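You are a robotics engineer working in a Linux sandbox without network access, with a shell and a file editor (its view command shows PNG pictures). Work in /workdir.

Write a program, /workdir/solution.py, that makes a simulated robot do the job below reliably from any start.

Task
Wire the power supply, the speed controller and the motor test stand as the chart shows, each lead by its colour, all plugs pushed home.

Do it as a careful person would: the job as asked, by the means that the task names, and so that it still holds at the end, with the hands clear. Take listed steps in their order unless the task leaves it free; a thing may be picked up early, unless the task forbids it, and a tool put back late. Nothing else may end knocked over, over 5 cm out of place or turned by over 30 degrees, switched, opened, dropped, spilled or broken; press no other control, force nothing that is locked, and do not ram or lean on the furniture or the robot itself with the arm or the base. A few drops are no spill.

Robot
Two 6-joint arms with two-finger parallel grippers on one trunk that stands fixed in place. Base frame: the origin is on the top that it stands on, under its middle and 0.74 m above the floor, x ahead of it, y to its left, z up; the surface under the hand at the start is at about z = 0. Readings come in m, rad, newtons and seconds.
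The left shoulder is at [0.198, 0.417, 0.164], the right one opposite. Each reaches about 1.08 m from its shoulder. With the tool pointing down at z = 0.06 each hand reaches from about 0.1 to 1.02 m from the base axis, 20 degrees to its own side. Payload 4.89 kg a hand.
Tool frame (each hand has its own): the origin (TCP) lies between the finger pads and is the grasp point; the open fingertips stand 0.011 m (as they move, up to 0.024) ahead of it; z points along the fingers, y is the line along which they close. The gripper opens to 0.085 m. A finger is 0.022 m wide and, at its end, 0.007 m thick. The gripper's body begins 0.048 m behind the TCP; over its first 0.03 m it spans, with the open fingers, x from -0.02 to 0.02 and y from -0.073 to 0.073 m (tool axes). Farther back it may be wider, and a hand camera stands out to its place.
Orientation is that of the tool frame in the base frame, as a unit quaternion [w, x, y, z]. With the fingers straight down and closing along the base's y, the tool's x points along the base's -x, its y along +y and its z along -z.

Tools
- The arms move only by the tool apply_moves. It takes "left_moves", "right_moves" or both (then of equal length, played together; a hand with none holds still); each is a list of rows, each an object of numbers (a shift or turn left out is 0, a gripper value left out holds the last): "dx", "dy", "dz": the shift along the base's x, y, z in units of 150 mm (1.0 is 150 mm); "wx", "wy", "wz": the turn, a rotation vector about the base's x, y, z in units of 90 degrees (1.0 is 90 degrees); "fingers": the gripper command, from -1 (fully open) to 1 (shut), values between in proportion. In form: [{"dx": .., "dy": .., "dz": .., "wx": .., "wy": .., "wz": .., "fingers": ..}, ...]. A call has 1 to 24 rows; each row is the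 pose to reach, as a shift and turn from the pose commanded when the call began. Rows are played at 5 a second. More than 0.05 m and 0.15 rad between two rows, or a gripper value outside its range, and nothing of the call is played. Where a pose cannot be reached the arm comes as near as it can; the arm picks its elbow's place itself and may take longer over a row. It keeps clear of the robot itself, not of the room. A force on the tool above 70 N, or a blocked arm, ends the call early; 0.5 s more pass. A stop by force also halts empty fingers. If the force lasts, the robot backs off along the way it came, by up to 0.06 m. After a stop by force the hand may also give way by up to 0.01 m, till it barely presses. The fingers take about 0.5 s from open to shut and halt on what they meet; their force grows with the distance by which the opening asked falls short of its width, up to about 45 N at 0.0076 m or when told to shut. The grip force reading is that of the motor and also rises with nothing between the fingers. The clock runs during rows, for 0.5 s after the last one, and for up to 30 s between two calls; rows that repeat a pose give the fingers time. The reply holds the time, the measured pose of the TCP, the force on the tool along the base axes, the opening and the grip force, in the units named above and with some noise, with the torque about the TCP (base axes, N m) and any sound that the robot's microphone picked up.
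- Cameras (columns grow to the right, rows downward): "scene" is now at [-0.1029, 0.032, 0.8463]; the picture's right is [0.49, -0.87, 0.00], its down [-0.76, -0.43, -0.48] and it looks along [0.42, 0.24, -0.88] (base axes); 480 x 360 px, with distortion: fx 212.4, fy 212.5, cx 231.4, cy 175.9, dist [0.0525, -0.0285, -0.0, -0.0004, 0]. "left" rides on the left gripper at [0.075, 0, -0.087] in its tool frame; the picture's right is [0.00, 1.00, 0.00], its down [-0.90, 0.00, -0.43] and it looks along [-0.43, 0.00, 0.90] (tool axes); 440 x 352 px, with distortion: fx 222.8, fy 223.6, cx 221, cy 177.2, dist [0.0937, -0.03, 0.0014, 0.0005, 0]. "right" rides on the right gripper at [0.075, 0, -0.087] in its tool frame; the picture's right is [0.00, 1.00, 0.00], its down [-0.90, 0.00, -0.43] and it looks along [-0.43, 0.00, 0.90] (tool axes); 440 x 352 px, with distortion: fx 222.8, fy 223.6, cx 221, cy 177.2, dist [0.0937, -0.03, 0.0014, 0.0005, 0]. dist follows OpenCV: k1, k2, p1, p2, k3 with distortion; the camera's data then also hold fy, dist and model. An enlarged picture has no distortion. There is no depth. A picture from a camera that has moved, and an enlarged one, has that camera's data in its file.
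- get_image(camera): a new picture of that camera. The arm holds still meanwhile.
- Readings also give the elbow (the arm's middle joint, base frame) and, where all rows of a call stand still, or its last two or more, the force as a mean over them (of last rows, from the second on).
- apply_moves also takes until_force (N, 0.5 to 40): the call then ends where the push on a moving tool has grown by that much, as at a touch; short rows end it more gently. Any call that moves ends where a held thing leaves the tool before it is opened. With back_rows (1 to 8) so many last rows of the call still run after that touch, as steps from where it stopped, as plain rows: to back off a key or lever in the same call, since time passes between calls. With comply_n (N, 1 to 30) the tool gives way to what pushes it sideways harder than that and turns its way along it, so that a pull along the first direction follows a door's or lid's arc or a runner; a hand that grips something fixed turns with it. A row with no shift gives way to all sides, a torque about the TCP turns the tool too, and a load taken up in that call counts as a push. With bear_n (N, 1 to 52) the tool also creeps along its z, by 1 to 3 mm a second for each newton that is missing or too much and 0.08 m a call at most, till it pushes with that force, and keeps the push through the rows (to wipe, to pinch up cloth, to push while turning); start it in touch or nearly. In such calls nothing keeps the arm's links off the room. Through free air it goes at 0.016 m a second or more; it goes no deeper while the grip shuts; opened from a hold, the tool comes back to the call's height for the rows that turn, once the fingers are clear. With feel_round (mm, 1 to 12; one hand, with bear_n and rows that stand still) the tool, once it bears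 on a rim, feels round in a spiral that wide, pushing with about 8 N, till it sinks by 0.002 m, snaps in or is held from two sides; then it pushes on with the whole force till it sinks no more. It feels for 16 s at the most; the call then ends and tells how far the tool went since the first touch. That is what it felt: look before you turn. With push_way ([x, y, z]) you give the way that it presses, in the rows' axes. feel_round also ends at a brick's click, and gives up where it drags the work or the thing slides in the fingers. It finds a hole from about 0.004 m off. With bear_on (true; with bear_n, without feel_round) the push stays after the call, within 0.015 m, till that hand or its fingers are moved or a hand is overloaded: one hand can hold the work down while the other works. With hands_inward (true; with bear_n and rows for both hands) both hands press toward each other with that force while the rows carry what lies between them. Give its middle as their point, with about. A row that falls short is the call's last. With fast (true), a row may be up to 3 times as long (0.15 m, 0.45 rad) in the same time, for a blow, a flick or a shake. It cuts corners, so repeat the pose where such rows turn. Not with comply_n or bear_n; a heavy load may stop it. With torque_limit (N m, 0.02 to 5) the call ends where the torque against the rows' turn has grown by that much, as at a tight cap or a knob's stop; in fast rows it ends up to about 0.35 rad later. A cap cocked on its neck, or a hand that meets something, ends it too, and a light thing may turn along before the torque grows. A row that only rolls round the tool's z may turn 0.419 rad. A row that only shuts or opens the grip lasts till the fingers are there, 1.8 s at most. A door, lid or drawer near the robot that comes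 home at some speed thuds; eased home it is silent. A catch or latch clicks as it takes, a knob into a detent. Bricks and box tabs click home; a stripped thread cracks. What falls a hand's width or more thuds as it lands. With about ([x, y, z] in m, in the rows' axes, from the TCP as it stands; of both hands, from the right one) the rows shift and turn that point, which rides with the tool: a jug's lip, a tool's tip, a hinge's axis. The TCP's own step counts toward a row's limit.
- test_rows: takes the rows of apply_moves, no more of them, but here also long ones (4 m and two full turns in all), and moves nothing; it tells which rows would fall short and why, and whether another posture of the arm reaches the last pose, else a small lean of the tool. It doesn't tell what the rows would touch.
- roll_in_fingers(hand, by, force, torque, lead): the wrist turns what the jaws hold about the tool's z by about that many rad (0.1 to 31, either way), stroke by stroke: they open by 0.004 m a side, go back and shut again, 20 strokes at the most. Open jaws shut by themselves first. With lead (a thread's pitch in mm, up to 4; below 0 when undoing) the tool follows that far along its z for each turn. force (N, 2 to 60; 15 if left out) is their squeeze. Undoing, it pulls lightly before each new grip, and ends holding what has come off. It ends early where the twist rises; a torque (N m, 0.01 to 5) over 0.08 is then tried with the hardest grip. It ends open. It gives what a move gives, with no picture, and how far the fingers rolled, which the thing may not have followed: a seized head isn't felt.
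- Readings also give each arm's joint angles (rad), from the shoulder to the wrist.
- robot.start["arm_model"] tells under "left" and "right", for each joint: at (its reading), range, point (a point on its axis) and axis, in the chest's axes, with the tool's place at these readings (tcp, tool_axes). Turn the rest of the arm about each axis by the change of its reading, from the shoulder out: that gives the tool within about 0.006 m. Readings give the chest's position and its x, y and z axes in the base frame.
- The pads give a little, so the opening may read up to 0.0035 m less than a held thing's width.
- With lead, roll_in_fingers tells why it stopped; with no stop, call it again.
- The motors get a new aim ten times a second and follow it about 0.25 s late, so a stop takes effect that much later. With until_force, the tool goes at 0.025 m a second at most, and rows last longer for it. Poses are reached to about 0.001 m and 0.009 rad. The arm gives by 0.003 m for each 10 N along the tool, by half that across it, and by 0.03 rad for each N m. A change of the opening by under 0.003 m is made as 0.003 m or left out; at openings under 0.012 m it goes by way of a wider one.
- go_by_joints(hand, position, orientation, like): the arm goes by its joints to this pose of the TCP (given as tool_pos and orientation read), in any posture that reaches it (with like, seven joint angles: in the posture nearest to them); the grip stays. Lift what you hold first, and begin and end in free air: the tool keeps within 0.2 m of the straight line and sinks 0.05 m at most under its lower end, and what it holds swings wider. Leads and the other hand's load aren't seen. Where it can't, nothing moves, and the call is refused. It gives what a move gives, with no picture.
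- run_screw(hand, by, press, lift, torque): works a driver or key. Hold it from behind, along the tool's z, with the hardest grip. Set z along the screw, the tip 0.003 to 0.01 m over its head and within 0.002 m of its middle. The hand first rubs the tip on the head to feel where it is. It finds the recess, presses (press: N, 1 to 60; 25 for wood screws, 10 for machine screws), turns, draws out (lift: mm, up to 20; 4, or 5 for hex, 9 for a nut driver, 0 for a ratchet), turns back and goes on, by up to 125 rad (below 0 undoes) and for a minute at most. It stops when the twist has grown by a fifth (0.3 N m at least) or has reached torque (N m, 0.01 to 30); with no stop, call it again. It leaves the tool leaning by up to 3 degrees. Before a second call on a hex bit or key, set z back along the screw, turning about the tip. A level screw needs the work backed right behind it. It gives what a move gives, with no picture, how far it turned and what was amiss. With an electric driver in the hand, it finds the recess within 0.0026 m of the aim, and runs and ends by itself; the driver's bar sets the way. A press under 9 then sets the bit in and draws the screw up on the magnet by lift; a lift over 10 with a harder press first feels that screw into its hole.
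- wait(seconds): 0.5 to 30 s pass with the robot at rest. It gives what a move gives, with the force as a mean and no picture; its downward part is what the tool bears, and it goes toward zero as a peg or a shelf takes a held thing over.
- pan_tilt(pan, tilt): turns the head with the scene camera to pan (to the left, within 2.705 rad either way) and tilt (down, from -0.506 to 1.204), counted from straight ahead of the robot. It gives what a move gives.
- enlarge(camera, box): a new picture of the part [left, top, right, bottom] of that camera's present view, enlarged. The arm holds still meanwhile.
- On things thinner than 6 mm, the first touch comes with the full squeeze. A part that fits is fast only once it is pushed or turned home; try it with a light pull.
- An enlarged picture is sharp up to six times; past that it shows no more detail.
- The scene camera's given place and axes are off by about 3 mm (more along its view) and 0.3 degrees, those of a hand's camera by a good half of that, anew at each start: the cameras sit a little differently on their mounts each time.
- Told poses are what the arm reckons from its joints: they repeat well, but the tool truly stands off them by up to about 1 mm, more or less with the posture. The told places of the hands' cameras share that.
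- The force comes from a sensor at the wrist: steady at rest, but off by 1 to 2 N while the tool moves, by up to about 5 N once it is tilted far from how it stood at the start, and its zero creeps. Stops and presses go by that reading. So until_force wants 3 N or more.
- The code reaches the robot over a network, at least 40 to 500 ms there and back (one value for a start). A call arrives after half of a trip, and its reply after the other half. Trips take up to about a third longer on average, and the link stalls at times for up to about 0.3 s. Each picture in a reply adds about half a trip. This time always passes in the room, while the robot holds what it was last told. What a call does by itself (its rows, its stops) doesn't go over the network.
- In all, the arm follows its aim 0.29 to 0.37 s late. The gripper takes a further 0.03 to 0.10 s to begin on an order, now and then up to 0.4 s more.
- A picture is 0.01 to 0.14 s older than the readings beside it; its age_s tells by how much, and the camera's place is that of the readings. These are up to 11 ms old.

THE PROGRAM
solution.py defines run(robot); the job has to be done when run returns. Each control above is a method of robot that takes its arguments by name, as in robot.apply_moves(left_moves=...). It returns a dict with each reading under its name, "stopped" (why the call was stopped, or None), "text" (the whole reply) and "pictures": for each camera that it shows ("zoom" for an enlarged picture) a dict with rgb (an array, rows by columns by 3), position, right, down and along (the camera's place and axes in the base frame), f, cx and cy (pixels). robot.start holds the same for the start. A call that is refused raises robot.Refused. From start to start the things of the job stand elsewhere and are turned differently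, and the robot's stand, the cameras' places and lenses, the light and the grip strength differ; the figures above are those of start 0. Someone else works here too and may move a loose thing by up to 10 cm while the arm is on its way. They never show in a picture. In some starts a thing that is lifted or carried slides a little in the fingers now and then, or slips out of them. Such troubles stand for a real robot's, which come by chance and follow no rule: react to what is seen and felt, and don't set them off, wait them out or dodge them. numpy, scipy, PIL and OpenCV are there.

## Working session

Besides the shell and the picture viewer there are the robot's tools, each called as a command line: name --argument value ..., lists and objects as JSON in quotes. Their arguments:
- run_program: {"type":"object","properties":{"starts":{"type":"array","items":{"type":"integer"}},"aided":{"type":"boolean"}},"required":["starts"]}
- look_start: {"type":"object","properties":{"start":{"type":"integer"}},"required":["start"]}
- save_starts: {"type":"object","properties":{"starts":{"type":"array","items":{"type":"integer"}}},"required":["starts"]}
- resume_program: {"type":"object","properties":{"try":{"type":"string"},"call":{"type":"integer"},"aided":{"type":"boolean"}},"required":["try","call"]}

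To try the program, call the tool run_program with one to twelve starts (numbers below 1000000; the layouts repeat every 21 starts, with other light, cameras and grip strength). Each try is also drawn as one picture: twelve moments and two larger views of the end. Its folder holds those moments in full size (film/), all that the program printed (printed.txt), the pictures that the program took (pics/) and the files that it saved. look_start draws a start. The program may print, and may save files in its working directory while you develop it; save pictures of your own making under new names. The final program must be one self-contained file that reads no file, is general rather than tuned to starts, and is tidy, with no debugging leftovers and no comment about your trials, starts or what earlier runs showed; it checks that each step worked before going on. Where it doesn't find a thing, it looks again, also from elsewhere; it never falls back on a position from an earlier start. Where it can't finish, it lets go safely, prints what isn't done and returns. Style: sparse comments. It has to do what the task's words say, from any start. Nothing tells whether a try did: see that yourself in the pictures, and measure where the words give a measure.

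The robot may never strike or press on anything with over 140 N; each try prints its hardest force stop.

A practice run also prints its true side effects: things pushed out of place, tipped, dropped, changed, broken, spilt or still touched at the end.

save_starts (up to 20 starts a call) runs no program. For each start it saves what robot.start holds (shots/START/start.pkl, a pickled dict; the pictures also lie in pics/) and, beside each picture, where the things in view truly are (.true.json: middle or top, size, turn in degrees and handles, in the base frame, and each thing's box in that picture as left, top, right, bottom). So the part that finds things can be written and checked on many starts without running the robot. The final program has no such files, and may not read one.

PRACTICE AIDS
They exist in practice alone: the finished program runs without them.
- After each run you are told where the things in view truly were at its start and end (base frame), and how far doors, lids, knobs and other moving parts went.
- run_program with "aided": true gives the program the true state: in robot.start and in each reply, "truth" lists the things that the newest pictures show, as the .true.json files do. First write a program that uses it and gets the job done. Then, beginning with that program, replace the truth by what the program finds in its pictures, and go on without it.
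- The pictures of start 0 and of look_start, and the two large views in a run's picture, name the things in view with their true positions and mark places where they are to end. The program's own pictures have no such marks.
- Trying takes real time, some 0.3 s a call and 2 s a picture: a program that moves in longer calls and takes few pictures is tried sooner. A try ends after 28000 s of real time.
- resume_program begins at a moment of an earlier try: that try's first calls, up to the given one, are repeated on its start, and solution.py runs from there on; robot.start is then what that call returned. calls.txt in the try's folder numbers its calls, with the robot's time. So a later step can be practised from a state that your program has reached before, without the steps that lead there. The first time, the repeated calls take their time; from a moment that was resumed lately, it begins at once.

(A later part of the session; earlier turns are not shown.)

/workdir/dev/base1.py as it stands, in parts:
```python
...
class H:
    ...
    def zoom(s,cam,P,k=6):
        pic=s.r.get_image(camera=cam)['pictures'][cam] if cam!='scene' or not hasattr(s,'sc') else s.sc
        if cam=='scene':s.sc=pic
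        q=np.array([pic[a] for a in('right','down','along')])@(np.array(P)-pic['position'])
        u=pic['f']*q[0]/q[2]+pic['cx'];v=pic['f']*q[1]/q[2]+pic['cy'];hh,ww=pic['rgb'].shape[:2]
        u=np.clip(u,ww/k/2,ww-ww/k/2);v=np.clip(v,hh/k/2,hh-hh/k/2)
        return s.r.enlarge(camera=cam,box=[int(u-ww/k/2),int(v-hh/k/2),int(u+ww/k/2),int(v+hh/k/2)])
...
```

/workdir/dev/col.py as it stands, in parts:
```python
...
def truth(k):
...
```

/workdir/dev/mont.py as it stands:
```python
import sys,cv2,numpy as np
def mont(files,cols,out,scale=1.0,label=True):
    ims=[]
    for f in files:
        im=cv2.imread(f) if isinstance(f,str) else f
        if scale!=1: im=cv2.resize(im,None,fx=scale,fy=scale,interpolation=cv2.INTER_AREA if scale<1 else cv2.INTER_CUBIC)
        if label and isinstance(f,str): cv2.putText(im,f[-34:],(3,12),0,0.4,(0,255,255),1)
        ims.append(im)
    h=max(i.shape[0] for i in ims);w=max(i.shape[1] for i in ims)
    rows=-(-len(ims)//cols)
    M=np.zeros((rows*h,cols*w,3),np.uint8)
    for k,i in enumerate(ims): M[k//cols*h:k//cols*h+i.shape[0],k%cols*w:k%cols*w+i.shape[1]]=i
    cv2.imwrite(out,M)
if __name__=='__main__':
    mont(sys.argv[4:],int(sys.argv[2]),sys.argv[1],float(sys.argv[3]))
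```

View /workdir/dev/m1.png

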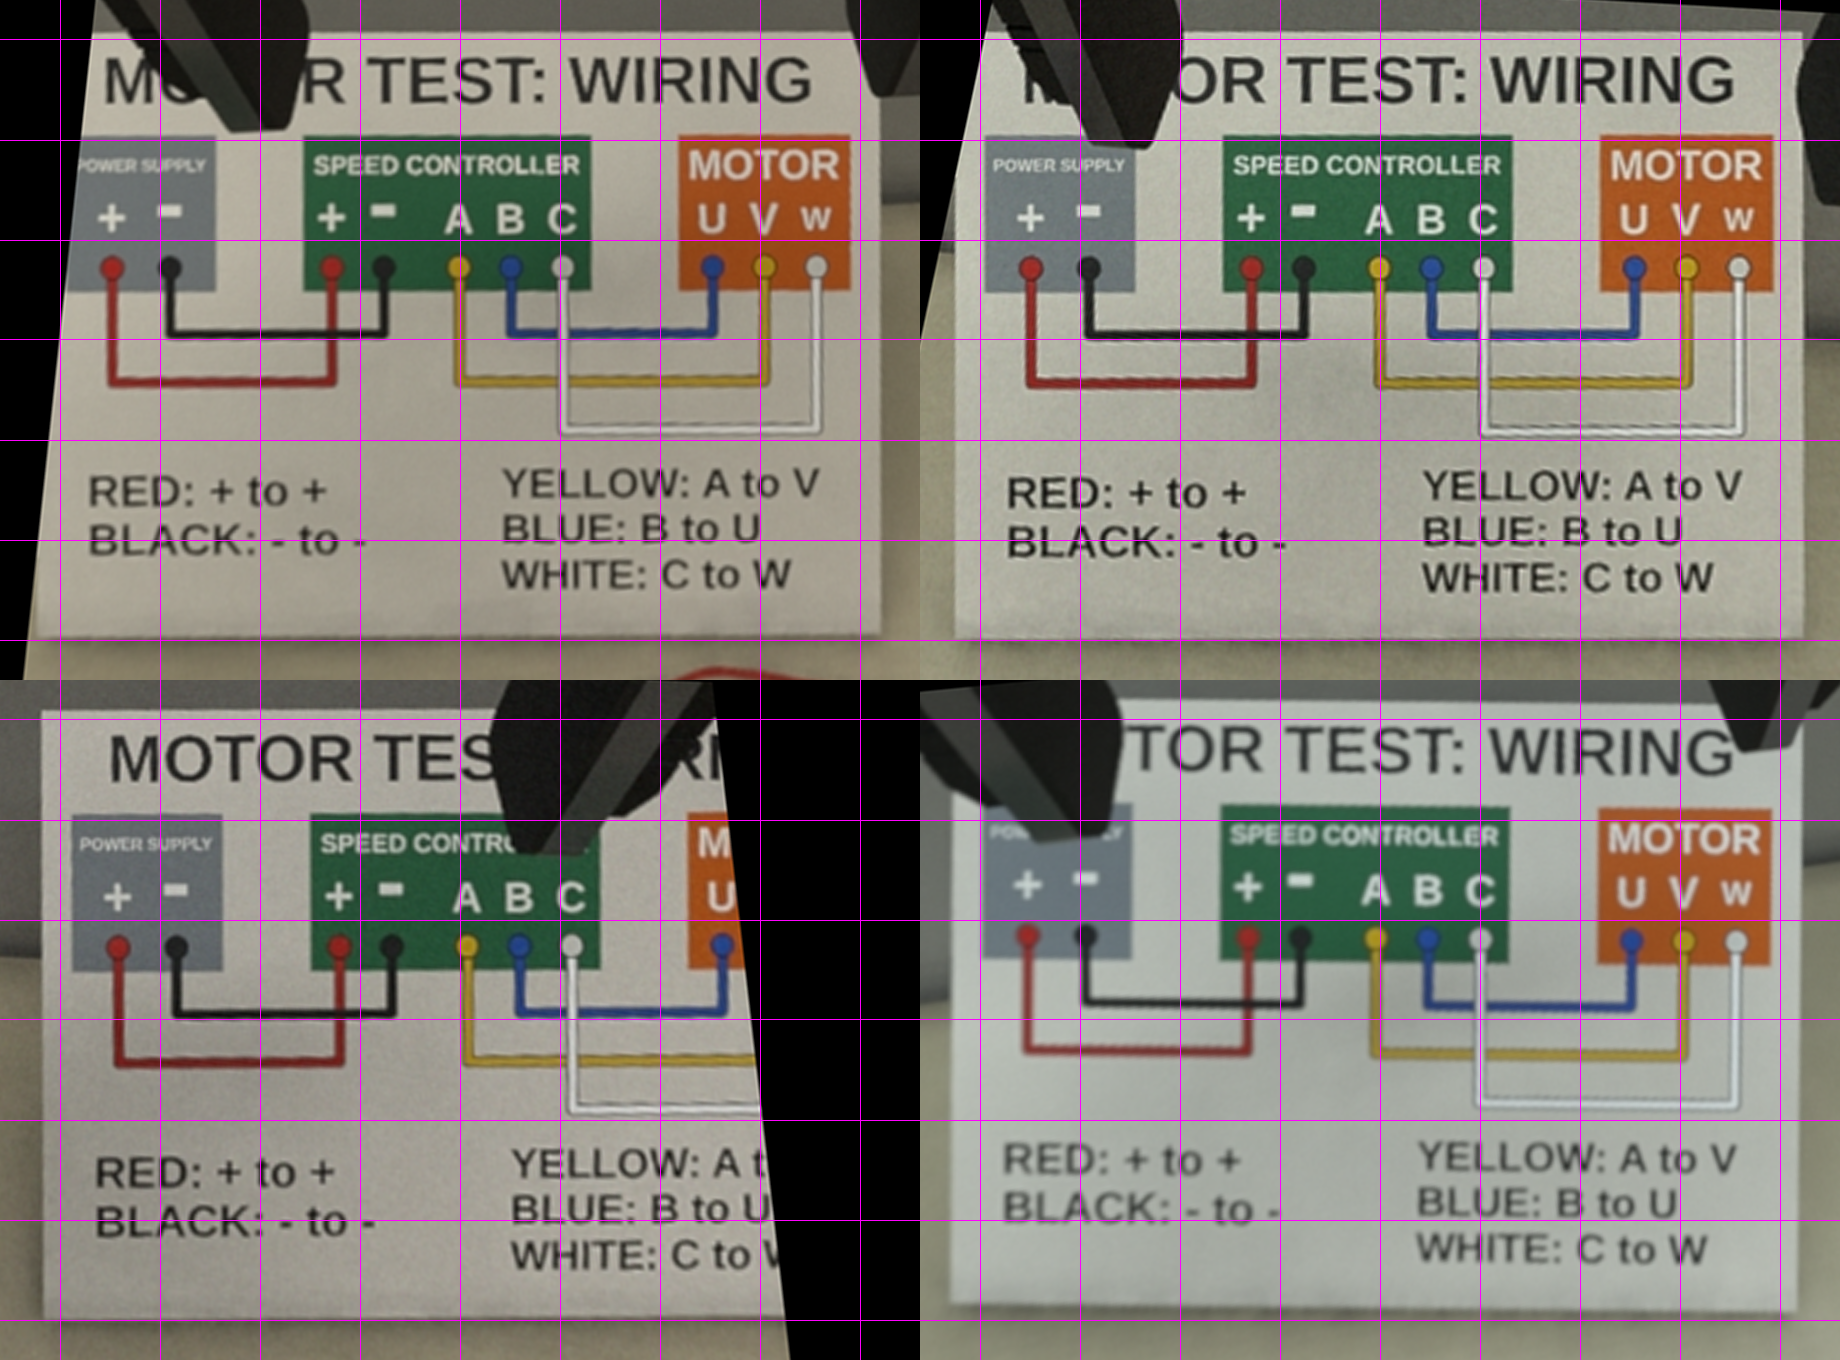

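```bash
mkdir -p /workdir/dev/parts; cd /workdir/dev; cat > parts/a_head.py <<'E'
"""Wires the power supply, the speed controller and the motor stand as the chart shows.

A pose is (x, y, z, bearing, pitch) of the left hand: pitch 0 has the fingers straight down, and a
positive pitch swings them toward the bearing. A lying plug is taken at +45 degrees, its pin along
the bearing, so that the pin points straight down at -45 degrees.
"""
from collections import namedtuple
from itertools import product

import cv2
import numpy as np
from scipy.optimize import linear_sum_assignment
from scipy.spatial.transform import Rotation

rad = np.radians
UP = np.array([0., 0., 1.])

SOCKETS = ('supply +', 'supply -', 'controller +', 'controller -', 'A', 'B', 'C', 'U', 'V', 'W')
UNITS = ((0, 1), (2, 3, 4, 5, 6), (7, 8, 9))
# The bench set's build, from the middle of the controller's line of sockets.
SOCKET_AT = np.array([[0, y, .06 if y > .2 else .04]
                      for y in (.29, .24, .1, .055, -.01, -.055, -.1, -.23, -.275, -.32)])
HOUSINGS = ((0, (-.025, .2, 0), (.045, .33, .06)),
            (1, (-.025, -.125, 0), (.045, .125, .04)),
            (2, (-.025, -.35, 0), (.045, -.2, .04)),
            (2, (.024, -.366, 0), (.062, -.355, .1)),
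            (2, (.024, -.412, .06), (.062, -.36, .1)),
            (2, (.02, -.42, 0), (.066, -.355, .008)))
CHART_WIDTH, CHART_LENGTH, CHART_LEAN = .42, .303, rad(30)
CHART_DOTS = np.array([(u, .186) for u in (.174, .145, .064, .038, 0, -.026, -.0525, -.1275, -.1535, -.18)])
# Log colour against white paper: lightness, red over green, green over blue.
INKS = {'black': (-1.5, 0, 0), 'red': (-.9, 1.2, 0), 'blue': (-.8, -.6, -.6),
        'white': (0, 0, 0), 'yellow': (-.5, .2, 1.3)}

PIN, BARREL, RELIEF, RADIUS, CORD = .016, .026, .01, .006, .3

Plug = namedtuple('Plug', 'colour front bearing score')


def toward(angle):
    angle = np.asarray(angle, float)
    return np.stack([np.cos(angle), np.sin(angle), 0 * angle], -1)


def wrap(angle):
    return (angle + np.pi) % (2 * np.pi) - np.pi


def ramp(value, zero, one):
    return np.clip((value - zero) / (one - zero), 0, 1)


def grid(*axes):
    return np.stack(np.meshgrid(*axes, indexing='ij'), -1)


def place(frames, points):
    """Points (..., 3) given in upright frames (x, y, turn), for every frame."""
    frames = np.asarray(frames, float)
    x, y, turn = (frames[..., k].reshape(frames.shape[:-1] + (1,) * (points.ndim - 1)) for k in range(3))
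    c, s = np.cos(turn), np.sin(turn)
    return np.stack([x + c * points[..., 0] - s * points[..., 1],
                     y + s * points[..., 0] + c * points[..., 1], points[..., 2] + 0 * x], -1)


def within(frame, points):
    """Base-frame points as seen from an upright frame."""
    return place((0, 0, -frame[2]), points - [frame[0], frame[1], 0])


def on_chart(spots):
    spots = np.asarray(spots, float)
    return np.stack([spots[..., 1] * np.sin(CHART_LEAN), spots[..., 0], spots[..., 1] * np.cos(CHART_LEAN)], -1)


E
cat > parts/b_view.py <<'E'
# ---------------------------------------------------------------- seeing

class View:
    """A hand camera's picture in log colour, with what the fingers cover marked as hidden."""

    def __init__(self, picture, opening=.085):
        self.eye = np.array(picture['position'], float)
        self.axes = np.array([picture[k] for k in ('right', 'down', 'along')], float)
        self.focal = np.array([picture['f'], picture.get('fy') or picture['f']])
        self.centre = np.array([picture['cx'], picture['cy']])
        self.lens = picture['dist'][:2] if picture.get('dist') is not None else (0, 0)
        red, green, blue = np.log(np.asarray(picture['rgb'], np.float32) + 4).transpose(2, 0, 1)
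        self.colour = np.dstack([(red + green + blue) / 3, red - green, green - blue])
        down, across = ((grid(*map(np.arange, red.shape)) - self.centre[::-1]) / self.focal[::-1]).transpose(2, 0, 1)
        between = (np.abs(across) < 4 * opening - .05) & (down < .55)
        self.seen = np.float32((down < .12) | between)

    def pixel(self, points):
        local = (points - self.eye) @ self.axes.T
        flat = local[..., :2] / np.maximum(local[..., 2:], 1e-3)
        r2 = np.minimum((flat ** 2).sum(-1, keepdims=True), 2)
        return flat * (1 + self.lens[0] * r2 + self.lens[1] * r2 ** 2) * self.focal + self.centre

    def sample(self, image, points):
        return lookup(image, self.pixel(points))

    def hide(self, corners):
        pixels = np.clip(self.pixel(np.asarray(corners)), -1e4, 1e4)
        cv2.fillConvexPoly(self.seen, cv2.convexHull(np.int32(pixels.round())), 0)


def lookup(image, pixels):
    """Interpolated image values at (column, row) positions; 0 outside."""
    flat = np.float32(pixels).reshape(-1, 2)
    padded = np.resize(flat, (len(flat) // 1024 + 1, 1024, 2))
    values = cv2.remap(np.float32(image), padded, None, cv2.INTER_LINEAR)
    return values.reshape((-1,) + image.shape[2:])[:len(flat)].reshape(pixels.shape[:-1] + image.shape[2:])


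def best_frame(score, start, spans, steps, rounds=3):
    """Coarse-to-fine search for the frame with the highest score."""
    spans, steps = np.array(spans, float), np.array(steps, float)
    for _ in range(rounds):
        frames = start + grid(*[np.arange(-(s // d), s // d + 1) * d for s, d in zip(spans + 1e-9, steps)])
        frames = frames.reshape(-1, len(spans))
        scores = np.concatenate([score(part) for part in np.array_split(frames, len(frames) // 2000 + 1)])
        start, spans, steps = frames[scores.argmax()], np.minimum(spans, steps * 4 / 3), steps / 3
    return start, scores.max()


def find_blocks(view, blocks, lift, start, spans):
    """Fits a green and an orange rectangle (a0, a1, b0, b1) that `lift` sets into space."""
    shade = view.colour - np.median(view.colour[view.seen > 0], 0)
    masks = [cv2.blur(m * view.seen, (3, 3)) for m in (
        ramp(shade[..., 1], -.08, -.2) * ramp(shade[..., 2], -.35, -.2),
        ramp(shade[..., 1], .15, .35) * ramp(shade[..., 2], -.1, 0))]
    shapes = []
    for a0, a1, b0, b1 in blocks:
        def frame(out):
            spots = grid(np.linspace(a0 - out, a1 + out, 7), np.linspace(b0 - out, b1 + out, 7))
            return lift(np.concatenate([spots[0], spots[-1], spots[1:-1, 0], spots[1:-1, -1]]))
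        shapes.append((np.concatenate([frame(-.002), frame(-.01)]), np.concatenate([frame(.002), frame(.01)])))

    def score(frames):
        return sum(view.sample(mask, place(frames, inner)).mean(-1) - .7 * view.sample(mask, place(frames, outer)).mean(-1)
                   for mask, (inner, outer) in zip(masks, shapes)) / 2

    return best_frame(score, np.array(start), spans, (.012, .012, .08))


def find_row(view, y):
    frame, score = find_blocks(view, ((-.025, .045, -.125, .125), (-.025, .045, -.35, -.2)),
                               lambda s: np.c_[s, np.full(len(s), .04)], (.24, y, 0), (.1, .4, .16))
    return frame if score > .35 else None


def find_chart(view):
    frame, score = find_blocks(view, ((-.0665, .078, .174, .2525), (-.197, -.111, .174, .2525)),
                               on_chart, (.49, view.eye[1], 0), (.14, .3, .4))
    return frame if score > .5 else None


def read_chart(view, chart):
    """The two sockets of each colour, from the terminal dots; None unless all ten are clear."""
    patch = grid([-.002, 0, .002], [-.002, 0, .002]).reshape(-1, 2)
    dots = place(chart, on_chart(CHART_DOTS[:, None] + patch))
    paper = place(chart, on_chart(grid(np.linspace(-.15, .15, 30), [.095, .165]).reshape(-1, 2)))
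    if view.sample(view.seen, dots).min() < 1:
        return None
    shades = np.median(view.sample(view.colour, dots), 1) - np.median(view.sample(view.colour, paper), 0)
    misfit = np.linalg.norm((shades[:, None] - list(INKS.values())) * [.6, 1, 1], axis=-1)
    inks = linear_sum_assignment(np.repeat(misfit, 2, 1))[1] // 2
    if (inks != misfit.argmin(1)).any():
        return None
    return {colour: tuple(np.flatnonzero(inks == k)) for k, colour in enumerate(INKS)}


def find_rings(view, sockets):
    """Shifts a unit's sockets onto the round edges of their rings; None if they don't show."""
    rays = toward(np.linspace(0, 2 * np.pi, 24, endpoint=False))
    image = cv2.GaussianBlur(view.colour * np.float32([1, 1.5, 1.5]), (0, 0), .6)

    def score(shifts):
        middles = (sockets + np.pad(shifts, ((0, 0), (0, 1)))[:, None])[:, :, None]
        step = view.sample(image, middles + .0072 * rays) - view.sample(image, middles + .0088 * rays)
        strength = np.linalg.norm(step.mean(2), axis=-1)
        evenness = strength / (np.linalg.norm(step, axis=-1).mean(2) + .03)
        return (np.sqrt(strength) * evenness).mean(1)

    if view.sample(view.seen, sockets[:, None] + .015 * rays).min() < 1:
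        return None
    shift, best = best_frame(score, np.zeros(2), (.02, .02), (.001, .001))
    return sockets + [*shift, 0] if best > .17 else None


def lead_masks(shade):
    """How far each pixel has each lead's colour, from its log colour against the bench."""
    light, warm, sunny = np.moveaxis(shade, -1, 0)
    return {'red': ramp(warm, .3, .6) * ramp(sunny, .7, .4),
            'yellow': ramp(sunny, .4, .8) * ramp(warm, .7, .45),
            'blue': ramp(sunny, -.3, -.55) * ramp(warm, -.1, -.25),
            'black': ramp(light, -.45, -.75) * ramp(np.hypot(warm, sunny), .6, .4),
            'white': ramp(light - 1.5 * sunny, .1, .24) * ramp(light, -.2, -.02) * ramp(sunny, -.45, -.3)}


class Bench:
    """A view spread out flat at the height of a lying plug, and the leads that it shows."""

    def __init__(self, view, low, high, cell):
        self.low, self.cell = np.array(low[:2], float), cell
        self.points = grid(np.arange(low[0], high[0], cell), np.arange(low[1], high[1], cell), [RADIUS])[:, :, 0]
        self.eye = view.eye
        self.seen = np.float32(view.sample(view.seen, self.points) > .99)
        colour = view.sample(view.colour, self.points)
        usual = np.median(colour[self.seen > 0], 0) if self.seen.any() else np.zeros(3)
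        shade = np.float32(colour - usual) * self.seen[..., None]
        small = cv2.resize(shade, None, fx=cell / .003, fy=cell / .003, interpolation=cv2.INTER_AREA)
        ground = cv2.medianBlur(np.uint8(np.clip(small * 128 + 128, 0, 255)), 21) / np.float32(128) - 1
        shade -= cv2.resize(ground, shade.shape[1::-1]) * self.seen[..., None]
        self.shade = cv2.GaussianBlur(shade, (0, 0), .8)
        self.masks = lead_masks(self.shade)

    def at(self, image, points):
        return lookup(image, ((points[..., :2] - self.low) / self.cell)[..., ::-1])

    def cord(self, colour):
        """Points that lie on the lead of this colour."""
        return self.points[::2, ::2][self.masks[colour][::2, ::2] > .6]

    def plugs(self, colour):
        mask = self.masks[colour]
        brass = ramp(self.shade[..., 2], .05, .3) * ramp(self.shade[..., 1], .6, .4)

        def strip(along, across):
            return grid(along, across, [RADIUS]).reshape(-1, 3)

        body = np.linspace(-BARREL + .001, -.001, 9)
        parts = ((mask, strip(body, [-.0045, -.003, 0, .003, .0045]), 1),
                 (mask, strip(body, [-.009, -.0075, .0075, .009]), -.6),
                 (mask, strip([.001, .003, .006], [-.005, -.0035, .0035, .005]), -.4),
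                 (mask, strip(-BARREL - np.array([.003, .006, .009, .013]), [-.001, .001]), .25),
                 (mask, strip(PIN + np.array([.003, .006, .009]), [-.002, 0, .002]), -.25),
                 (brass, strip(np.linspace(.002, PIN - .004, 5), [-.001, .001]), .25))

        def score(frames):
            return sum(weight * self.at(image, place(frames, spots)).mean(-1) for image, spots, weight in parts)

        size = int(.009 / self.cell) | 1
        thick = cv2.blur(mask, (size, size))
        found = []
        for _ in range(6):
            spot = np.unravel_index(thick.argmax(), thick.shape)
            if thick[spot] < .55:
                break
            middle = self.points[spot]
            thick[np.linalg.norm(self.points - middle, axis=-1) < .022] = 0
            turns = np.arange(0, 2 * np.pi, rad(10))
            starts = np.concatenate([np.c_[(middle + d * toward(turns) + s * toward(turns + np.pi / 2))[:, :2], turns]
                                     for d in np.arange(.003, .026, .003) for s in (-.002, 0, .002)])
            frame, fit = best_frame(score, starts[score(starts).argmax()], (.003, .003, .12), (.001, .001, .04), 2)
            plug = Plug(colour, np.r_[frame[:2], RADIUS], frame[2], fit)
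            if fit > .7 and all(np.linalg.norm(plug.front - p.front) > .008 for p in found):
                found.append(plug)
        return found


E
cat > off.py <<'E'
import json,cv2,glob,numpy as np
def picture(f):
    d=json.load(open(f[:-4]+'.json'));d['rgb']=cv2.imread(f)[...,::-1];return d
def load(*names):
    g={}
    for n in names:
        exec(compile(open(f'/workdir/dev/parts/{n}.py').read(),n,'exec'),g)
    return g
E
cat > t_row.py <<'E'
from off import *
import time
globals().update(load('a_head','b_view'))
np.set_printoptions(precision=4,suppress=True,linewidth=200)
for D in sorted(glob.glob('../runs/008_*')):
    F=sorted(glob.glob(D+'/pics/*.png'))[3:];V=[View(picture(f)) for f in F];t=time.time()
    row=find_row(V[0],.3);t1=time.time()-t
    ch=find_chart(V[1]);t2=time.time()-t
    print(D[-7:],row,ch,'%.1f %.1f'%(t1,t2),None if ch is None else [(lambda r:r and ''.join(str(a)+str(b) for a,b in r.values()))(read_chart(v,ch)) for v in V[1:3]])
    out=[]
    for u in UNITS:
        S=place(row,SOCKET_AT[list(u)]);S=place((row[0],row[1],0),SOCKET_AT[list(u)])
        for v in V[3:]:
            if v.focal[0]>800 or v.focal[0]<300:
                r=find_rings(v,S)
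                if r is not None:out.append((u[0],'z' if v.focal[0]>300 else 'r',*((r-S)[0,:2]*1000).round(1).tolist()))
    print('    ',' '.join('%d%s(%.1f,%.1f)'%o for o in out))
E
python3 t_row.py
```

```text
_start0 [0.2307 0.4387 0.    ] [0.4753 0.4901 0.    ] 0.1 0.3 ['1302576948', None]
     0r(-3.4,-0.7) 0z(-3.6,0.0) 0r(-4.0,0.0) 0z(-4.3,0.7) 2r(-2.8,-0.8) 7r(-2.0,0.6) 7z(-2.4,0.4) 7r(-3.7,-1.6) 7z(-3.9,-1.1)
start10 [0.2267 0.2933 0.    ] [0.4993 0.3008 0.1422] 0.1 0.3 ['1302576948', '1302576948']
     0z(-4.4,-3.4) 0r(-3.9,-1.9) 0z(-4.1,-1.6) 2r(-2.8,-3.0) 7r(-2.1,-1.1) 7z(-2.6,-1.2) 7z(-16.1,16.9)
start11 [0.2307 0.244  0.    ] [0.45   0.2724 0.0267] 0.1 0.3 ['1302576948', '1302576948']
     0r(-2.1,-5.9) 2r(-0.6,-6.6) 7r(-1.1,-1.1) 7r(-19.7,10.0)
start12 [ 0.2267  0.144  -0.0089] None 0.1 0.3 None
     0r(-6.3,-4.3) 2r(-4.3,-4.6) 7r(-3.9,-2.3)
start14 [0.2307 0.4413 0.    ] [0.4527 0.2962 0.0178] 0.1 0.3 ['1302576948', '1302576948']
     0r(-3.0,-3.1) 0z(-17.2,14.0) 2r(-1.4,-2.9) 7r(-0.2,1.6) 7z(-14.6,16.8) 7r(-1.7,-4.2) 7z(-1.4,-3.9)
start19 [0.2293 0.3907 0.    ] [0.5007 0.3493 0.1689] 0.1 0.2 [None, None]
     0r(-5.2,-1.1) 0z(-19.3,9.8) 2r(-3.0,-2.4) 7r(-2.4,-0.2) 7z(-2.6,0.0) 7r(-2.9,-3.4) 7z(-19.6,20.0)
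_start2 [0.2293 0.3387 0.    ] [0.466  0.2469 0.1067] 0.1 0.3 ['1302576948', '1302576948']
     0r(-3.7,-1.2) 0z(-18.0,10.3) 2r(-3.1,-2.2) 7r(-2.7,-0.6) 7z(-3.0,-0.4) 7r(-4.0,-2.1) 7z(-18.2,18.0)
_start3 [0.2267 0.3933 0.0089] [ 0.4593  0.3003 -0.1422] 0.1 0.3 ['1302576948', '1302576948']
     0r(-4.3,-3.4) 2r(-2.6,-3.0) 7r(-2.4,-0.6) 7r(-1.8,-3.3)
_start4 [0.228  0.4427 0.    ] [ 0.454   0.3481 -0.08  ] 0.1 0.3 ['1302576948', '1302576948']
     0r(-3.7,-2.7) 0z(-18.2,-8.6) 0r(-3.7,-2.2) 0z(-3.7,-1.7) 2r(-1.8,-1.4) 7r(-2.0,-1.1)
_start5 [0.2347 0.4427 0.    ] [ 0.4847  0.3285 -0.24  ] 0.1 0.3 [None, '1302576948']
     2r(-6.3,-1.4) 7r(-6.8,0.9) 7r(-20.9,15.6)
_start7 [0.228  0.2427 0.    ] [0.4553 0.303  0.0889] 0.1 0.3 ['1302576948', '1302576948']
     0r(-4.9,-3.1) 2r(-2.7,-3.6) 7r(-2.1,-1.3) 7r(-20.1,8.9)
_start8 [ 0.228   0.0427 -0.0089] None 0.1 0.3 None
     0r(-3.4,-4.6) 0z(-3.7,-4.1) 0r(-4.2,-4.4) 0z(-4.3,-3.7) 2r(-3.1,-5.1) 7r(-2.6,-3.1) 7z(-2.8,-2.9) 7r(-3.9,-5.1) 7z(-3.2,-4.1)
```

```bash
cd /workdir/dev; python3 - <<'E'
import re
p='parts/b_view.py';s=open(p).read()
s=s.replace("""    if view.sample(view.seen, sockets[:, None] + .015 * rays).min() < 1:
        return None
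    shift, best = best_frame(score, np.zeros(2), (.02, .02), (.001, .001))
    return sockets + [*shift, 0] if best > .17 else None""","""    if view.sample(view.seen, sockets[:, None] + .022 * rays).min() < 1:
        return None
    shift, best = best_frame(score, np.zeros(2), (.014, .014), (.001, .001))
    DBG.append(best)
    return sockets + [*shift, 0] if best > .17 else None""")
s=s.replace("return frame if score > .5 else None","DBG.append(score)\n    return frame if score > .3 else None").replace("    return frame if score > .35 else None","    DBG.append(score)\n    return frame if score > .35 else None")
open(p,'w').write(s)
p='off.py';s=open(p).read();s=s.replace("g={}","g={'DBG':[]}");open(p,'w').write(s)
p='t_row.py';s=open(p).read();s+="    print('    ',np.round(DBG,2));DBG.clear()\n";open(p,'w').write(s)
E
python3 t_row.py
```

```text
_start0 [0.2307 0.4387 0.    ] [0.4753 0.4901 0.    ] 0.1 0.4 ['1302576948', None]
     0r(-3.4,-0.7) 0z(-3.6,0.0) 0r(-4.0,0.0) 0z(-4.3,0.7) 2r(-2.8,-0.8) 7r(-2.0,0.6) 7z(-2.4,0.4) 7r(-3.7,-1.6) 7z(-3.9,-1.1)
     [0.67 0.58 0.24 0.48 0.55 0.93 0.35 0.34 0.62 0.21 0.46]
start10 [0.2267 0.2933 0.    ] [0.4993 0.3008 0.1422] 0.1 0.3 ['1302576948', '1302576948']
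     0z(-4.4,-3.4) 0r(-3.9,-1.9) 0z(-4.1,-1.6) 2r(-2.8,-3.0) 7r(-2.1,-1.1) 7z(-2.6,-1.2) 7z(-1.9,-2.7)
     [0.67 0.67 0.16 0.44 0.49 0.83 0.22 0.62 0.98 0.1  0.31]
start11 [0.2307 0.244  0.    ] [0.45   0.2724 0.0267] 0.1 0.3 ['1302576948', '1302576948']
     0r(-2.1,-5.9) 2r(-0.6,-6.6) 7r(-1.1,-1.1) 7r(-1.2,-7.6)
     [0.68 0.72 0.19 0.22 0.46 0.18]
start12 [ 0.2267  0.144  -0.0089] [0.4993 0.1562 0.0533] 0.1 0.3 ['1302576948', None]
     0r(-6.3,-4.3) 2r(-4.3,-4.6) 7r(-3.9,-2.3)
     [0.51 0.5  0.23 0.22 0.33 0.16]
start14 [0.2307 0.4413 0.    ] [0.4527 0.2962 0.0178] 0.1 0.3 ['1302576948', '1302576948']
     0r(-3.0,-3.1) 0z(-2.9,-2.7) 2r(-1.4,-2.9) 7r(-0.2,1.6) 7z(-0.6,1.6) 7r(-1.7,-4.2)
     [0.65 0.74 0.23 0.45 0.3  0.28 0.48 0.25]
start19 [0.2293 0.3907 0.    ] [0.5007 0.3493 0.1689] 0.1 0.3 [None, None]
     0r(-5.2,-1.1) 0z(-14.2,12.3) 2r(-3.0,-2.4) 7r(-2.4,-0.2) 7z(-2.6,0.0) 7r(-2.9,-3.4)
     [0.71 0.65 0.2  0.46 0.25 0.31 0.6  0.19]
_start2 [0.2293 0.3387 0.    ] [0.466  0.2469 0.1067] 0.1 0.3 ['1302576948', '1302576948']
     0r(-3.7,-1.2) 0z(-10.6,14.2) 2r(-3.1,-2.2) 7r(-2.7,-0.6) 7z(-3.0,-0.4) 7r(-4.0,-2.1)
     [0.68 0.64 0.25 0.47 0.31 0.53 0.83 0.2 ]
_start3 [0.2267 0.3933 0.0089] [ 0.4593  0.3003 -0.1422] 0.1 0.3 ['1302576948', '1302576948']
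     0r(-4.3,-3.4) 2r(-2.6,-3.0) 7r(-2.4,-0.6) 7r(-1.8,-3.3)
     [0.66 0.73 0.19 0.25 0.33 0.19]
_start4 [0.228  0.4427 0.    ] [ 0.454   0.3481 -0.08  ] 0.1 0.3 ['1302576948', '1302576948']
     0r(-3.7,-2.7) 0z(-3.7,-2.1) 0r(-3.7,-2.2) 0z(-3.7,-1.7) 2r(-1.8,-1.4) 7r(-2.0,-1.1)
     [0.67 0.72 0.26 0.51 0.43 0.78 0.36 0.2 ]
_start5 [0.2347 0.4427 0.    ] [ 0.4847  0.3285 -0.24  ] 0.1 0.3 [None, '1302576948']
     2r(-6.3,-1.4) 7r(-6.8,0.9) 7r(-5.7,-4.1)
     [0.62 0.69 0.17 0.25 0.19 0.21]
_start7 [0.228  0.2427 0.    ] [0.4553 0.303  0.0889] 0.1 0.3 ['1302576948', '1302576948']
     0r(-4.9,-3.1) 2r(-2.7,-3.6) 7r(-2.1,-1.3) 7r(-2.3,-4.0)
     [0.71 0.69 0.21 0.23 0.47 0.18]
_start8 [ 0.228   0.0427 -0.0089] [0.5087 0.1105 0.0889] 0.1 0.3 ['1302576948', None]
     0r(-3.4,-4.6) 0z(-3.7,-4.1) 0r(-4.2,-4.4) 2r(-3.1,-5.1) 7r(-2.6,-3.1) 7z(-2.8,-2.9) 7r(-3.9,-5.1) 7z(-3.2,-4.1)
     [0.4  0.44 0.52 0.93 0.48 0.24 0.32 0.6  0.35 0.67]
```

```bash
cd /workdir/dev; cat > t_plug.py <<'E'
from off import *
import time,sys
from col import truth
from mont import mont
globals().update(load('a_head','b_view'))
np.set_printoptions(precision=4,suppress=True,linewidth=200)
ims=[];C=dict(red=(0,0,255),black=(0,0,0),yellow=(0,200,230),blue=(255,80,0),white=(255,255,255))
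for D in sorted(glob.glob('../runs/008_*')):
    k=int(D.split('start')[1]);T=truth(k)
    F=sorted(glob.glob(D+'/pics/*.png'))[3:];V=[View(picture(f)) for f in F]
    row=find_row(V[0],.3);ch=find_chart(V[1]);row[0]-=.003
    res=[];t=time.time();M=np.full((350,1100,3),120,np.uint8)
    for v in V:
        if not 500<v.focal[0]<600:continue
        for u,lo,hi in HOUSINGS:v.hide(place(row,grid(*zip(np.array(lo)-.003,np.array(hi)+.003)).reshape(-1,3)))
        v.hide(place(ch,on_chart(grid([-.213,.213],[-.003,.303]).reshape(-1,2))))
        b=Bench(v,(.18,row[1]-.55),(.53,row[1]+.55),.001)
        for c in INKS:
            res+=b.plugs(c);m=b.masks[c][:350,:1100,None];M[:m.shape[0],:m.shape[1]]=M[:m.shape[0],:m.shape[1]]*(1-m)+m*np.array(C[c])
    o=[]
    for p in res:
        cand=[(np.linalg.norm((q+.01*a-p.front)[:2]),np.degrees(wrap(p.bearing-np.arctan2(a[1],a[0])))) for c,q,a in T if c==p.colour]
        d,an=min(cand) if cand else (9,0);o.append('%s %.2f'%(p.colour[:3],p.score)+(' !%.0fmm %.0f'%(d*1e3,an) if d>.006 or abs(an)>10 else ''))
        f=lambda P:(int((P[1]-row[1]+.55)*1e3),int((P[0]-.18)*1e3));cv2.arrowedLine(M,f(p.front),f(p.front+.02*toward(p.bearing)),(0,255,0))
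    print(k,'%.1fs'%(time.time()-t),', '.join(o));cv2.putText(M,str(k),(5,20),0,.7,(0,0,0),2);ims.append(M)
mont(ims,2,'m1.png',.8)
E
python3 t_plug.py
```

```text
0 2.0s bla 1.26 !374mm 177, bla 0.90 !354mm -175, bla 0.90 !152mm 176, bla 0.80 !261mm 0, blu 1.44, whi 0.80 !186mm -118, whi 0.88 !90mm 122, whi 1.30, whi 0.91 !157mm -86, whi 0.78 !201mm 97, bla 0.89 !47mm 172, bla 1.18, bla 0.96 !123mm -170, bla 0.78 !195mm -2, bla 1.00 !67mm 6, whi 1.25, bla 0.96 !329mm -8, bla 1.20 !373mm -180, bla 0.81 !664mm 178, red 1.38, blu 1.43 !7mm -1, whi 1.39, yel 1.41, bla 1.18 !373mm -180, bla 0.92 !331mm -10, bla 0.99 !162mm 179, bla 1.05 !80mm -2, bla 0.82 !92mm 1, blu 1.43, whi 1.33, whi 0.88 !37mm 174, bla 0.72 !711mm -175, red 1.47, yel 1.45 !6mm -2, bla 1.05 !372mm -180, bla 1.06 !335mm 7, red 1.34, red 0.88 !15mm -2, blu 1.44, whi 1.33, whi 0.91 !41mm 171, yel 1.41, yel 1.13 !39mm 175
10 1.9s bla 1.45, bla 0.99 !196mm 16, bla 0.80 !204mm 25, bla 1.00 !195mm 17, blu 1.44, whi 0.89 !206mm 86, whi 0.84 !194mm -99, whi 1.37, whi 0.74 !105mm 139, bla 1.04 !202mm -149, bla 0.99 !192mm 23, bla 0.93 !280mm 9, bla 1.31, bla 0.82 !143mm -75, whi 0.73 !186mm -66, whi 1.16, bla 1.00 !35mm -178, bla 1.12, bla 0.87 !311mm 19, bla 0.78 !53mm -167, bla 0.83 !222mm -161, red 1.43, red 0.98 !39mm 175, blu 1.43, whi 1.16, whi 0.87 !34mm 177, yel 1.46, bla 0.78 !210mm 11, bla 1.08 !193mm 17, bla 0.99 !193mm 14, bla 1.18, bla 0.90 !26mm -1, blu 1.44, whi 1.36, bla 0.91 !362mm 19, bla 0.85 !302mm -164, red 1.48, yel 1.46, bla 0.71 !26mm 178, bla 0.82 !309mm 19, bla 0.74 !242mm -161, bla 0.88 !325mm 18, bla 0.77 !68mm -165, red 1.48, red 1.00 !36mm 174, blu 1.39, yel 1.46, yel 1.24 !37mm 176
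11 2.0s bla 1.25, bla 0.71 !140mm -180, bla 0.94 !39mm 172, blu 1.42, whi 0.87 !205mm 88, whi 1.38, whi 0.73 !206mm -65, whi 0.95 !37mm 171, yel 1.46, bla 1.35, bla 1.00 !49mm 172, bla 0.85 !149mm -8, bla 0.85 !168mm -29, bla 0.84 !180mm -4, bla 0.96 !125mm -14, whi 1.24, bla 0.77 !417mm -9, red 1.46, blu 1.43, whi 0.74 !215mm 84, yel 1.46, bla 1.08 !151mm 168, bla 1.29, bla 0.80 !148mm -99, bla 0.84 !116mm -9, blu 1.44, whi 1.16, yel 1.45, red 1.47, yel 1.42, bla 0.74 !299mm 103, bla 0.82 !420mm -12, red 1.48, blu 1.39, yel 1.44
12 1.6s bla 1.18, bla 0.89 !40mm 172, bla 0.70 !65mm -179, red 1.41, red 1.00 !39mm 172, blu 1.41, blu 0.80 !16mm -2, whi 0.87 !150mm 95, whi 1.38, yel 1.45, yel 1.31 !37mm 176, bla 1.25 !371mm 179, bla 0.80 !432mm -95, bla 0.71 !434mm -95, bla 0.83 !433mm 83, blu 1.46, whi 1.28, bla 0.98 !387mm -4, bla 0.73 !267mm 178, blu 1.39, yel 1.44, bla 1.14, bla 0.89 !42mm 172, red 1.47, red 1.02 !38mm 172, blu 1.45, whi 1.28, whi 0.90 !41mm 171, yel 1.43, yel 1.45, bla 0.98 !392mm -3, bla 0.71 !303mm 167, bla 0.83 !255mm 177, yel 1.46, yel 1.41
14 1.9s bla 1.17, bla 0.92 !45mm 173, bla 0.98 !170mm -16, bla 0.89 !95mm -6, blu 1.49, whi 0.77 !265mm 25, whi 0.82 !258mm -82, whi 0.73 !222mm -85, whi 1.34 !369mm -179, whi 0.83 !46mm 38, yel 1.26, bla 1.05 !165mm -6, bla 0.72 !128mm 5, bla 1.00 !101mm 1, bla 0.93 !47mm 173, bla 1.14, whi 1.29, bla 0.95 !270mm 176, bla 0.97 !395mm -7, bla 0.77 !378mm -8, red 1.49, blu 1.48, whi 0.79 !564mm 95, whi 0.73 !521mm 95, whi 0.82 !368mm -179, yel 1.48, bla 1.04 !157mm -16, bla 1.13 !160mm -7, bla 1.10, bla 0.87 !139mm -2, bla 0.85 !38mm 173, bla 0.77 !74mm 170, blu 1.46, whi 1.35 !368mm 179, bla 0.86 !404mm -10, bla 0.76 !369mm 177, red 1.48, yel 1.46, yel 1.24 !37mm 175, bla 0.95 !404mm -7, bla 0.72 !389mm -7, bla 0.75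 !278mm 174, red 1.49, blu 1.46, yel 1.48, yel 1.25 !40mm 173
19 1.9s bla 1.05 !200mm 173, bla 1.20 !370mm 178, bla 1.10 !158mm -15, blu 1.43 !367mm 176, whi 0.71 !269mm 88, whi 0.72 !281mm -92, whi 0.78 !237mm -92, whi 1.34 !371mm -178, yel 1.44, yel 1.27 !37mm 174, bla 1.16, bla 1.08 !194mm 177, bla 0.77 !185mm -179, bla 0.75 !115mm -18, bla 1.01 !85mm -2, whi 1.21, bla 0.77 !747mm 179, bla 0.73 !409mm -12, red 1.44, blu 1.40, whi 0.77 !555mm -92, yel 1.46, bla 0.99 !208mm 173, bla 1.02 !148mm -5, bla 1.05 !369mm -179, bla 0.82 !322mm -5, blu 1.43 !368mm 177, whi 1.27 !368mm -178, yel 1.46, red 1.46, yel 1.42, yel 1.20 !34mm 172, bla 0.85 !756mm 177, red 1.46, red 0.99 !38mm 173, blu 1.35, yel 1.39, yel 0.93 !37mm 172
2 2.0s bla 1.05 !130mm -5, bla 1.21, bla 1.04 !170mm 174, bla 0.93 !37mm 174, bla 0.87 !104mm 1, blu 1.47, whi 0.70 !116mm 90, whi 0.74 !150mm 90, whi 1.40, yel 1.44, bla 1.19, bla 1.05 !140mm 1, bla 0.95 !51mm 172, bla 0.78 !149mm 3, bla 0.85 !128mm -0, whi 1.27, bla 0.74 !416mm 5, red 1.46, blu 1.47, whi 0.87 !225mm 90, whi 0.75 !254mm 132, yel 1.08 !13mm 2, bla 1.06 !127mm -8, bla 0.90 !184mm 1, bla 1.09, bla 0.80 !45mm 179, bla 0.84 !181mm 154, blu 1.47, whi 1.34, yel 1.45, red 1.48 !7mm -2, red 1.48, blu 1.45, yel 0.82 !162mm -32
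3 1.8s bla 1.22, bla 0.92 !42mm 173, bla 0.86 !102mm 178, bla 0.77 !90mm 178, bla 0.82 !54mm 178, blu 1.13, blu 0.91 !42mm 171, whi 0.77 !192mm 89, whi 1.39, yel 0.79, bla 0.93 !61mm 3, bla 0.97 !178mm 178, bla 0.73 !161mm 168, bla 0.70 !111mm 14, bla 1.11, whi 1.34, bla 0.84 !51mm -179, bla 0.79 !117mm -2, red 1.46, red 1.01 !38mm 172, blu 1.40, yel 1.45, yel 1.26 !38mm 175, bla 0.90 !183mm 175, bla 1.00, bla 0.98 !104mm 177, bla 0.86 !54mm 180, bla 0.82 !96mm 178, blu 1.44, whi 1.31, yel 1.33, bla 0.85 !422mm -9, red 1.48, yel 1.34, bla 0.78 !364mm -2, bla 0.75 !231mm -179, red 1.47, blu 1.40, yel 1.32
4 1.8s bla 1.41, bla 1.10, bla 0.76 !123mm -161, bla 0.78 !68mm 19, blu 1.43, blu 0.96 !37mm 173, whi 1.03 !7mm -7, whi 1.30, whi 0.84 !100mm 130, whi 0.79 !189mm 18, whi 0.72 !234mm -158, bla 0.83 !246mm 15, bla 1.33, bla 0.82 !141mm -75, whi 1.23 !247mm 92, whi 1.20 !217mm -88, whi 1.30, bla 1.26, bla 0.90 !42mm 172, bla 0.77 !263mm 19, bla 0.70 !69mm -175, red 1.48, blu 1.29, whi 1.38, yel 1.44, bla 1.11, bla 1.09, bla 0.93 !208mm -165, bla 0.86 !157mm 18, blu 1.41, whi 1.04 !7mm -5, whi 0.77 !11mm -2, bla 0.72 !352mm 23, red 0.98 !10mm -8, blu 1.41, yel 1.45, bla 1.00, bla 0.98 !48mm 176, bla 0.88 !58mm -179, red 1.49, blu 1.41, whi 0.88 !214mm 92, whi 1.32, yel 1.46
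5 1.5s bla 1.19, bla 0.87 !51mm 175, red 0.80, blu 1.36, whi 0.73 !258mm -44, whi 1.34, whi 0.77 !237mm 0, yel 1.45, yel 1.24 !34mm 177, bla 1.15 !6mm -1, bla 1.10 !179mm 179, bla 0.87 !159mm 167, bla 0.86 !93mm -11, bla 1.05 !73mm 1, bla 1.05 !40mm 177, whi 1.27, red 1.49, blu 1.41, whi 0.73 !166mm 100, yel 1.43, bla 0.96 !167mm -9, bla 1.00, bla 0.89 !50mm 176, bla 0.76 !72mm 4, red 0.86, blu 1.43, whi 1.28, yel 1.43, red 1.45, yel 1.39, yel 1.18 !36mm 171, red 1.45, blu 1.38, yel 1.33, yel 1.14 !38mm 172, yel 1.25 !37mm 176
7 1.7s bla 1.14, bla 0.81 !40mm 168, bla 0.74 !60mm 177, red 1.41, blu 1.39, whi 0.78 !192mm -110, whi 0.81 !138mm -75, whi 1.31, whi 0.93 !37mm 171, bla 1.05 !104mm -2, bla 1.33, bla 0.97 !43mm 171, bla 0.86 !113mm -11, bla 0.72 !175mm -12, bla 0.78 !386mm -14, red 1.49, blu 1.41, blu 0.98 !39mm 175, yel 1.44, bla 1.09, bla 0.78 !39mm -169, red 1.49, blu 1.41, blu 1.00 !36mm 176, whi 1.23, red 1.48, yel 1.45, bla 0.86 !389mm -9, bla 0.75 !274mm 108, bla 0.70 !378mm -12, red 1.38, red 1.13, red 0.85 !39mm -166, blu 1.37, blu 0.96 !38mm 174, yel 1.45, yel 1.23 !38mm 175
8 1.7s bla 1.26, bla 0.88 !125mm -7, bla 0.86 !181mm 0, blu 1.35, whi 0.88 !192mm -80, whi 0.88 !159mm -81, whi 1.31, whi 0.73, bla 0.91 !149mm -9, bla 0.93 !44mm 170, bla 1.23, bla 0.75 !162mm -174, bla 0.73 !98mm -2, bla 0.82 !138mm 85, whi 1.34, bla 1.11 !346mm 1, bla 0.87 !157mm 0, bla 0.88 !251mm -178, red 1.42, blu 1.44, whi 1.25, yel 1.42, bla 0.82 !51mm -180, bla 1.07 !116mm -3, bla 0.95 !178mm -2, bla 1.10, bla 0.75 !126mm -8, blu 1.44, whi 0.95, bla 0.93 !309mm 175, bla 0.97 !384mm 0, bla 0.76 !366mm 0, bla 0.79 !398mm 179, red 1.46, yel 1.26 !372mm -179, yel 1.08 !332mm -4, bla 0.94 !361mm 2, bla 0.78 !264mm -180, bla 0.83 !250mm -179, bla 0.79 !146mm -1, red 1.48, blu 1.41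, whi 0.84 !134mm 98, whi 1.28, yel 1.46
```

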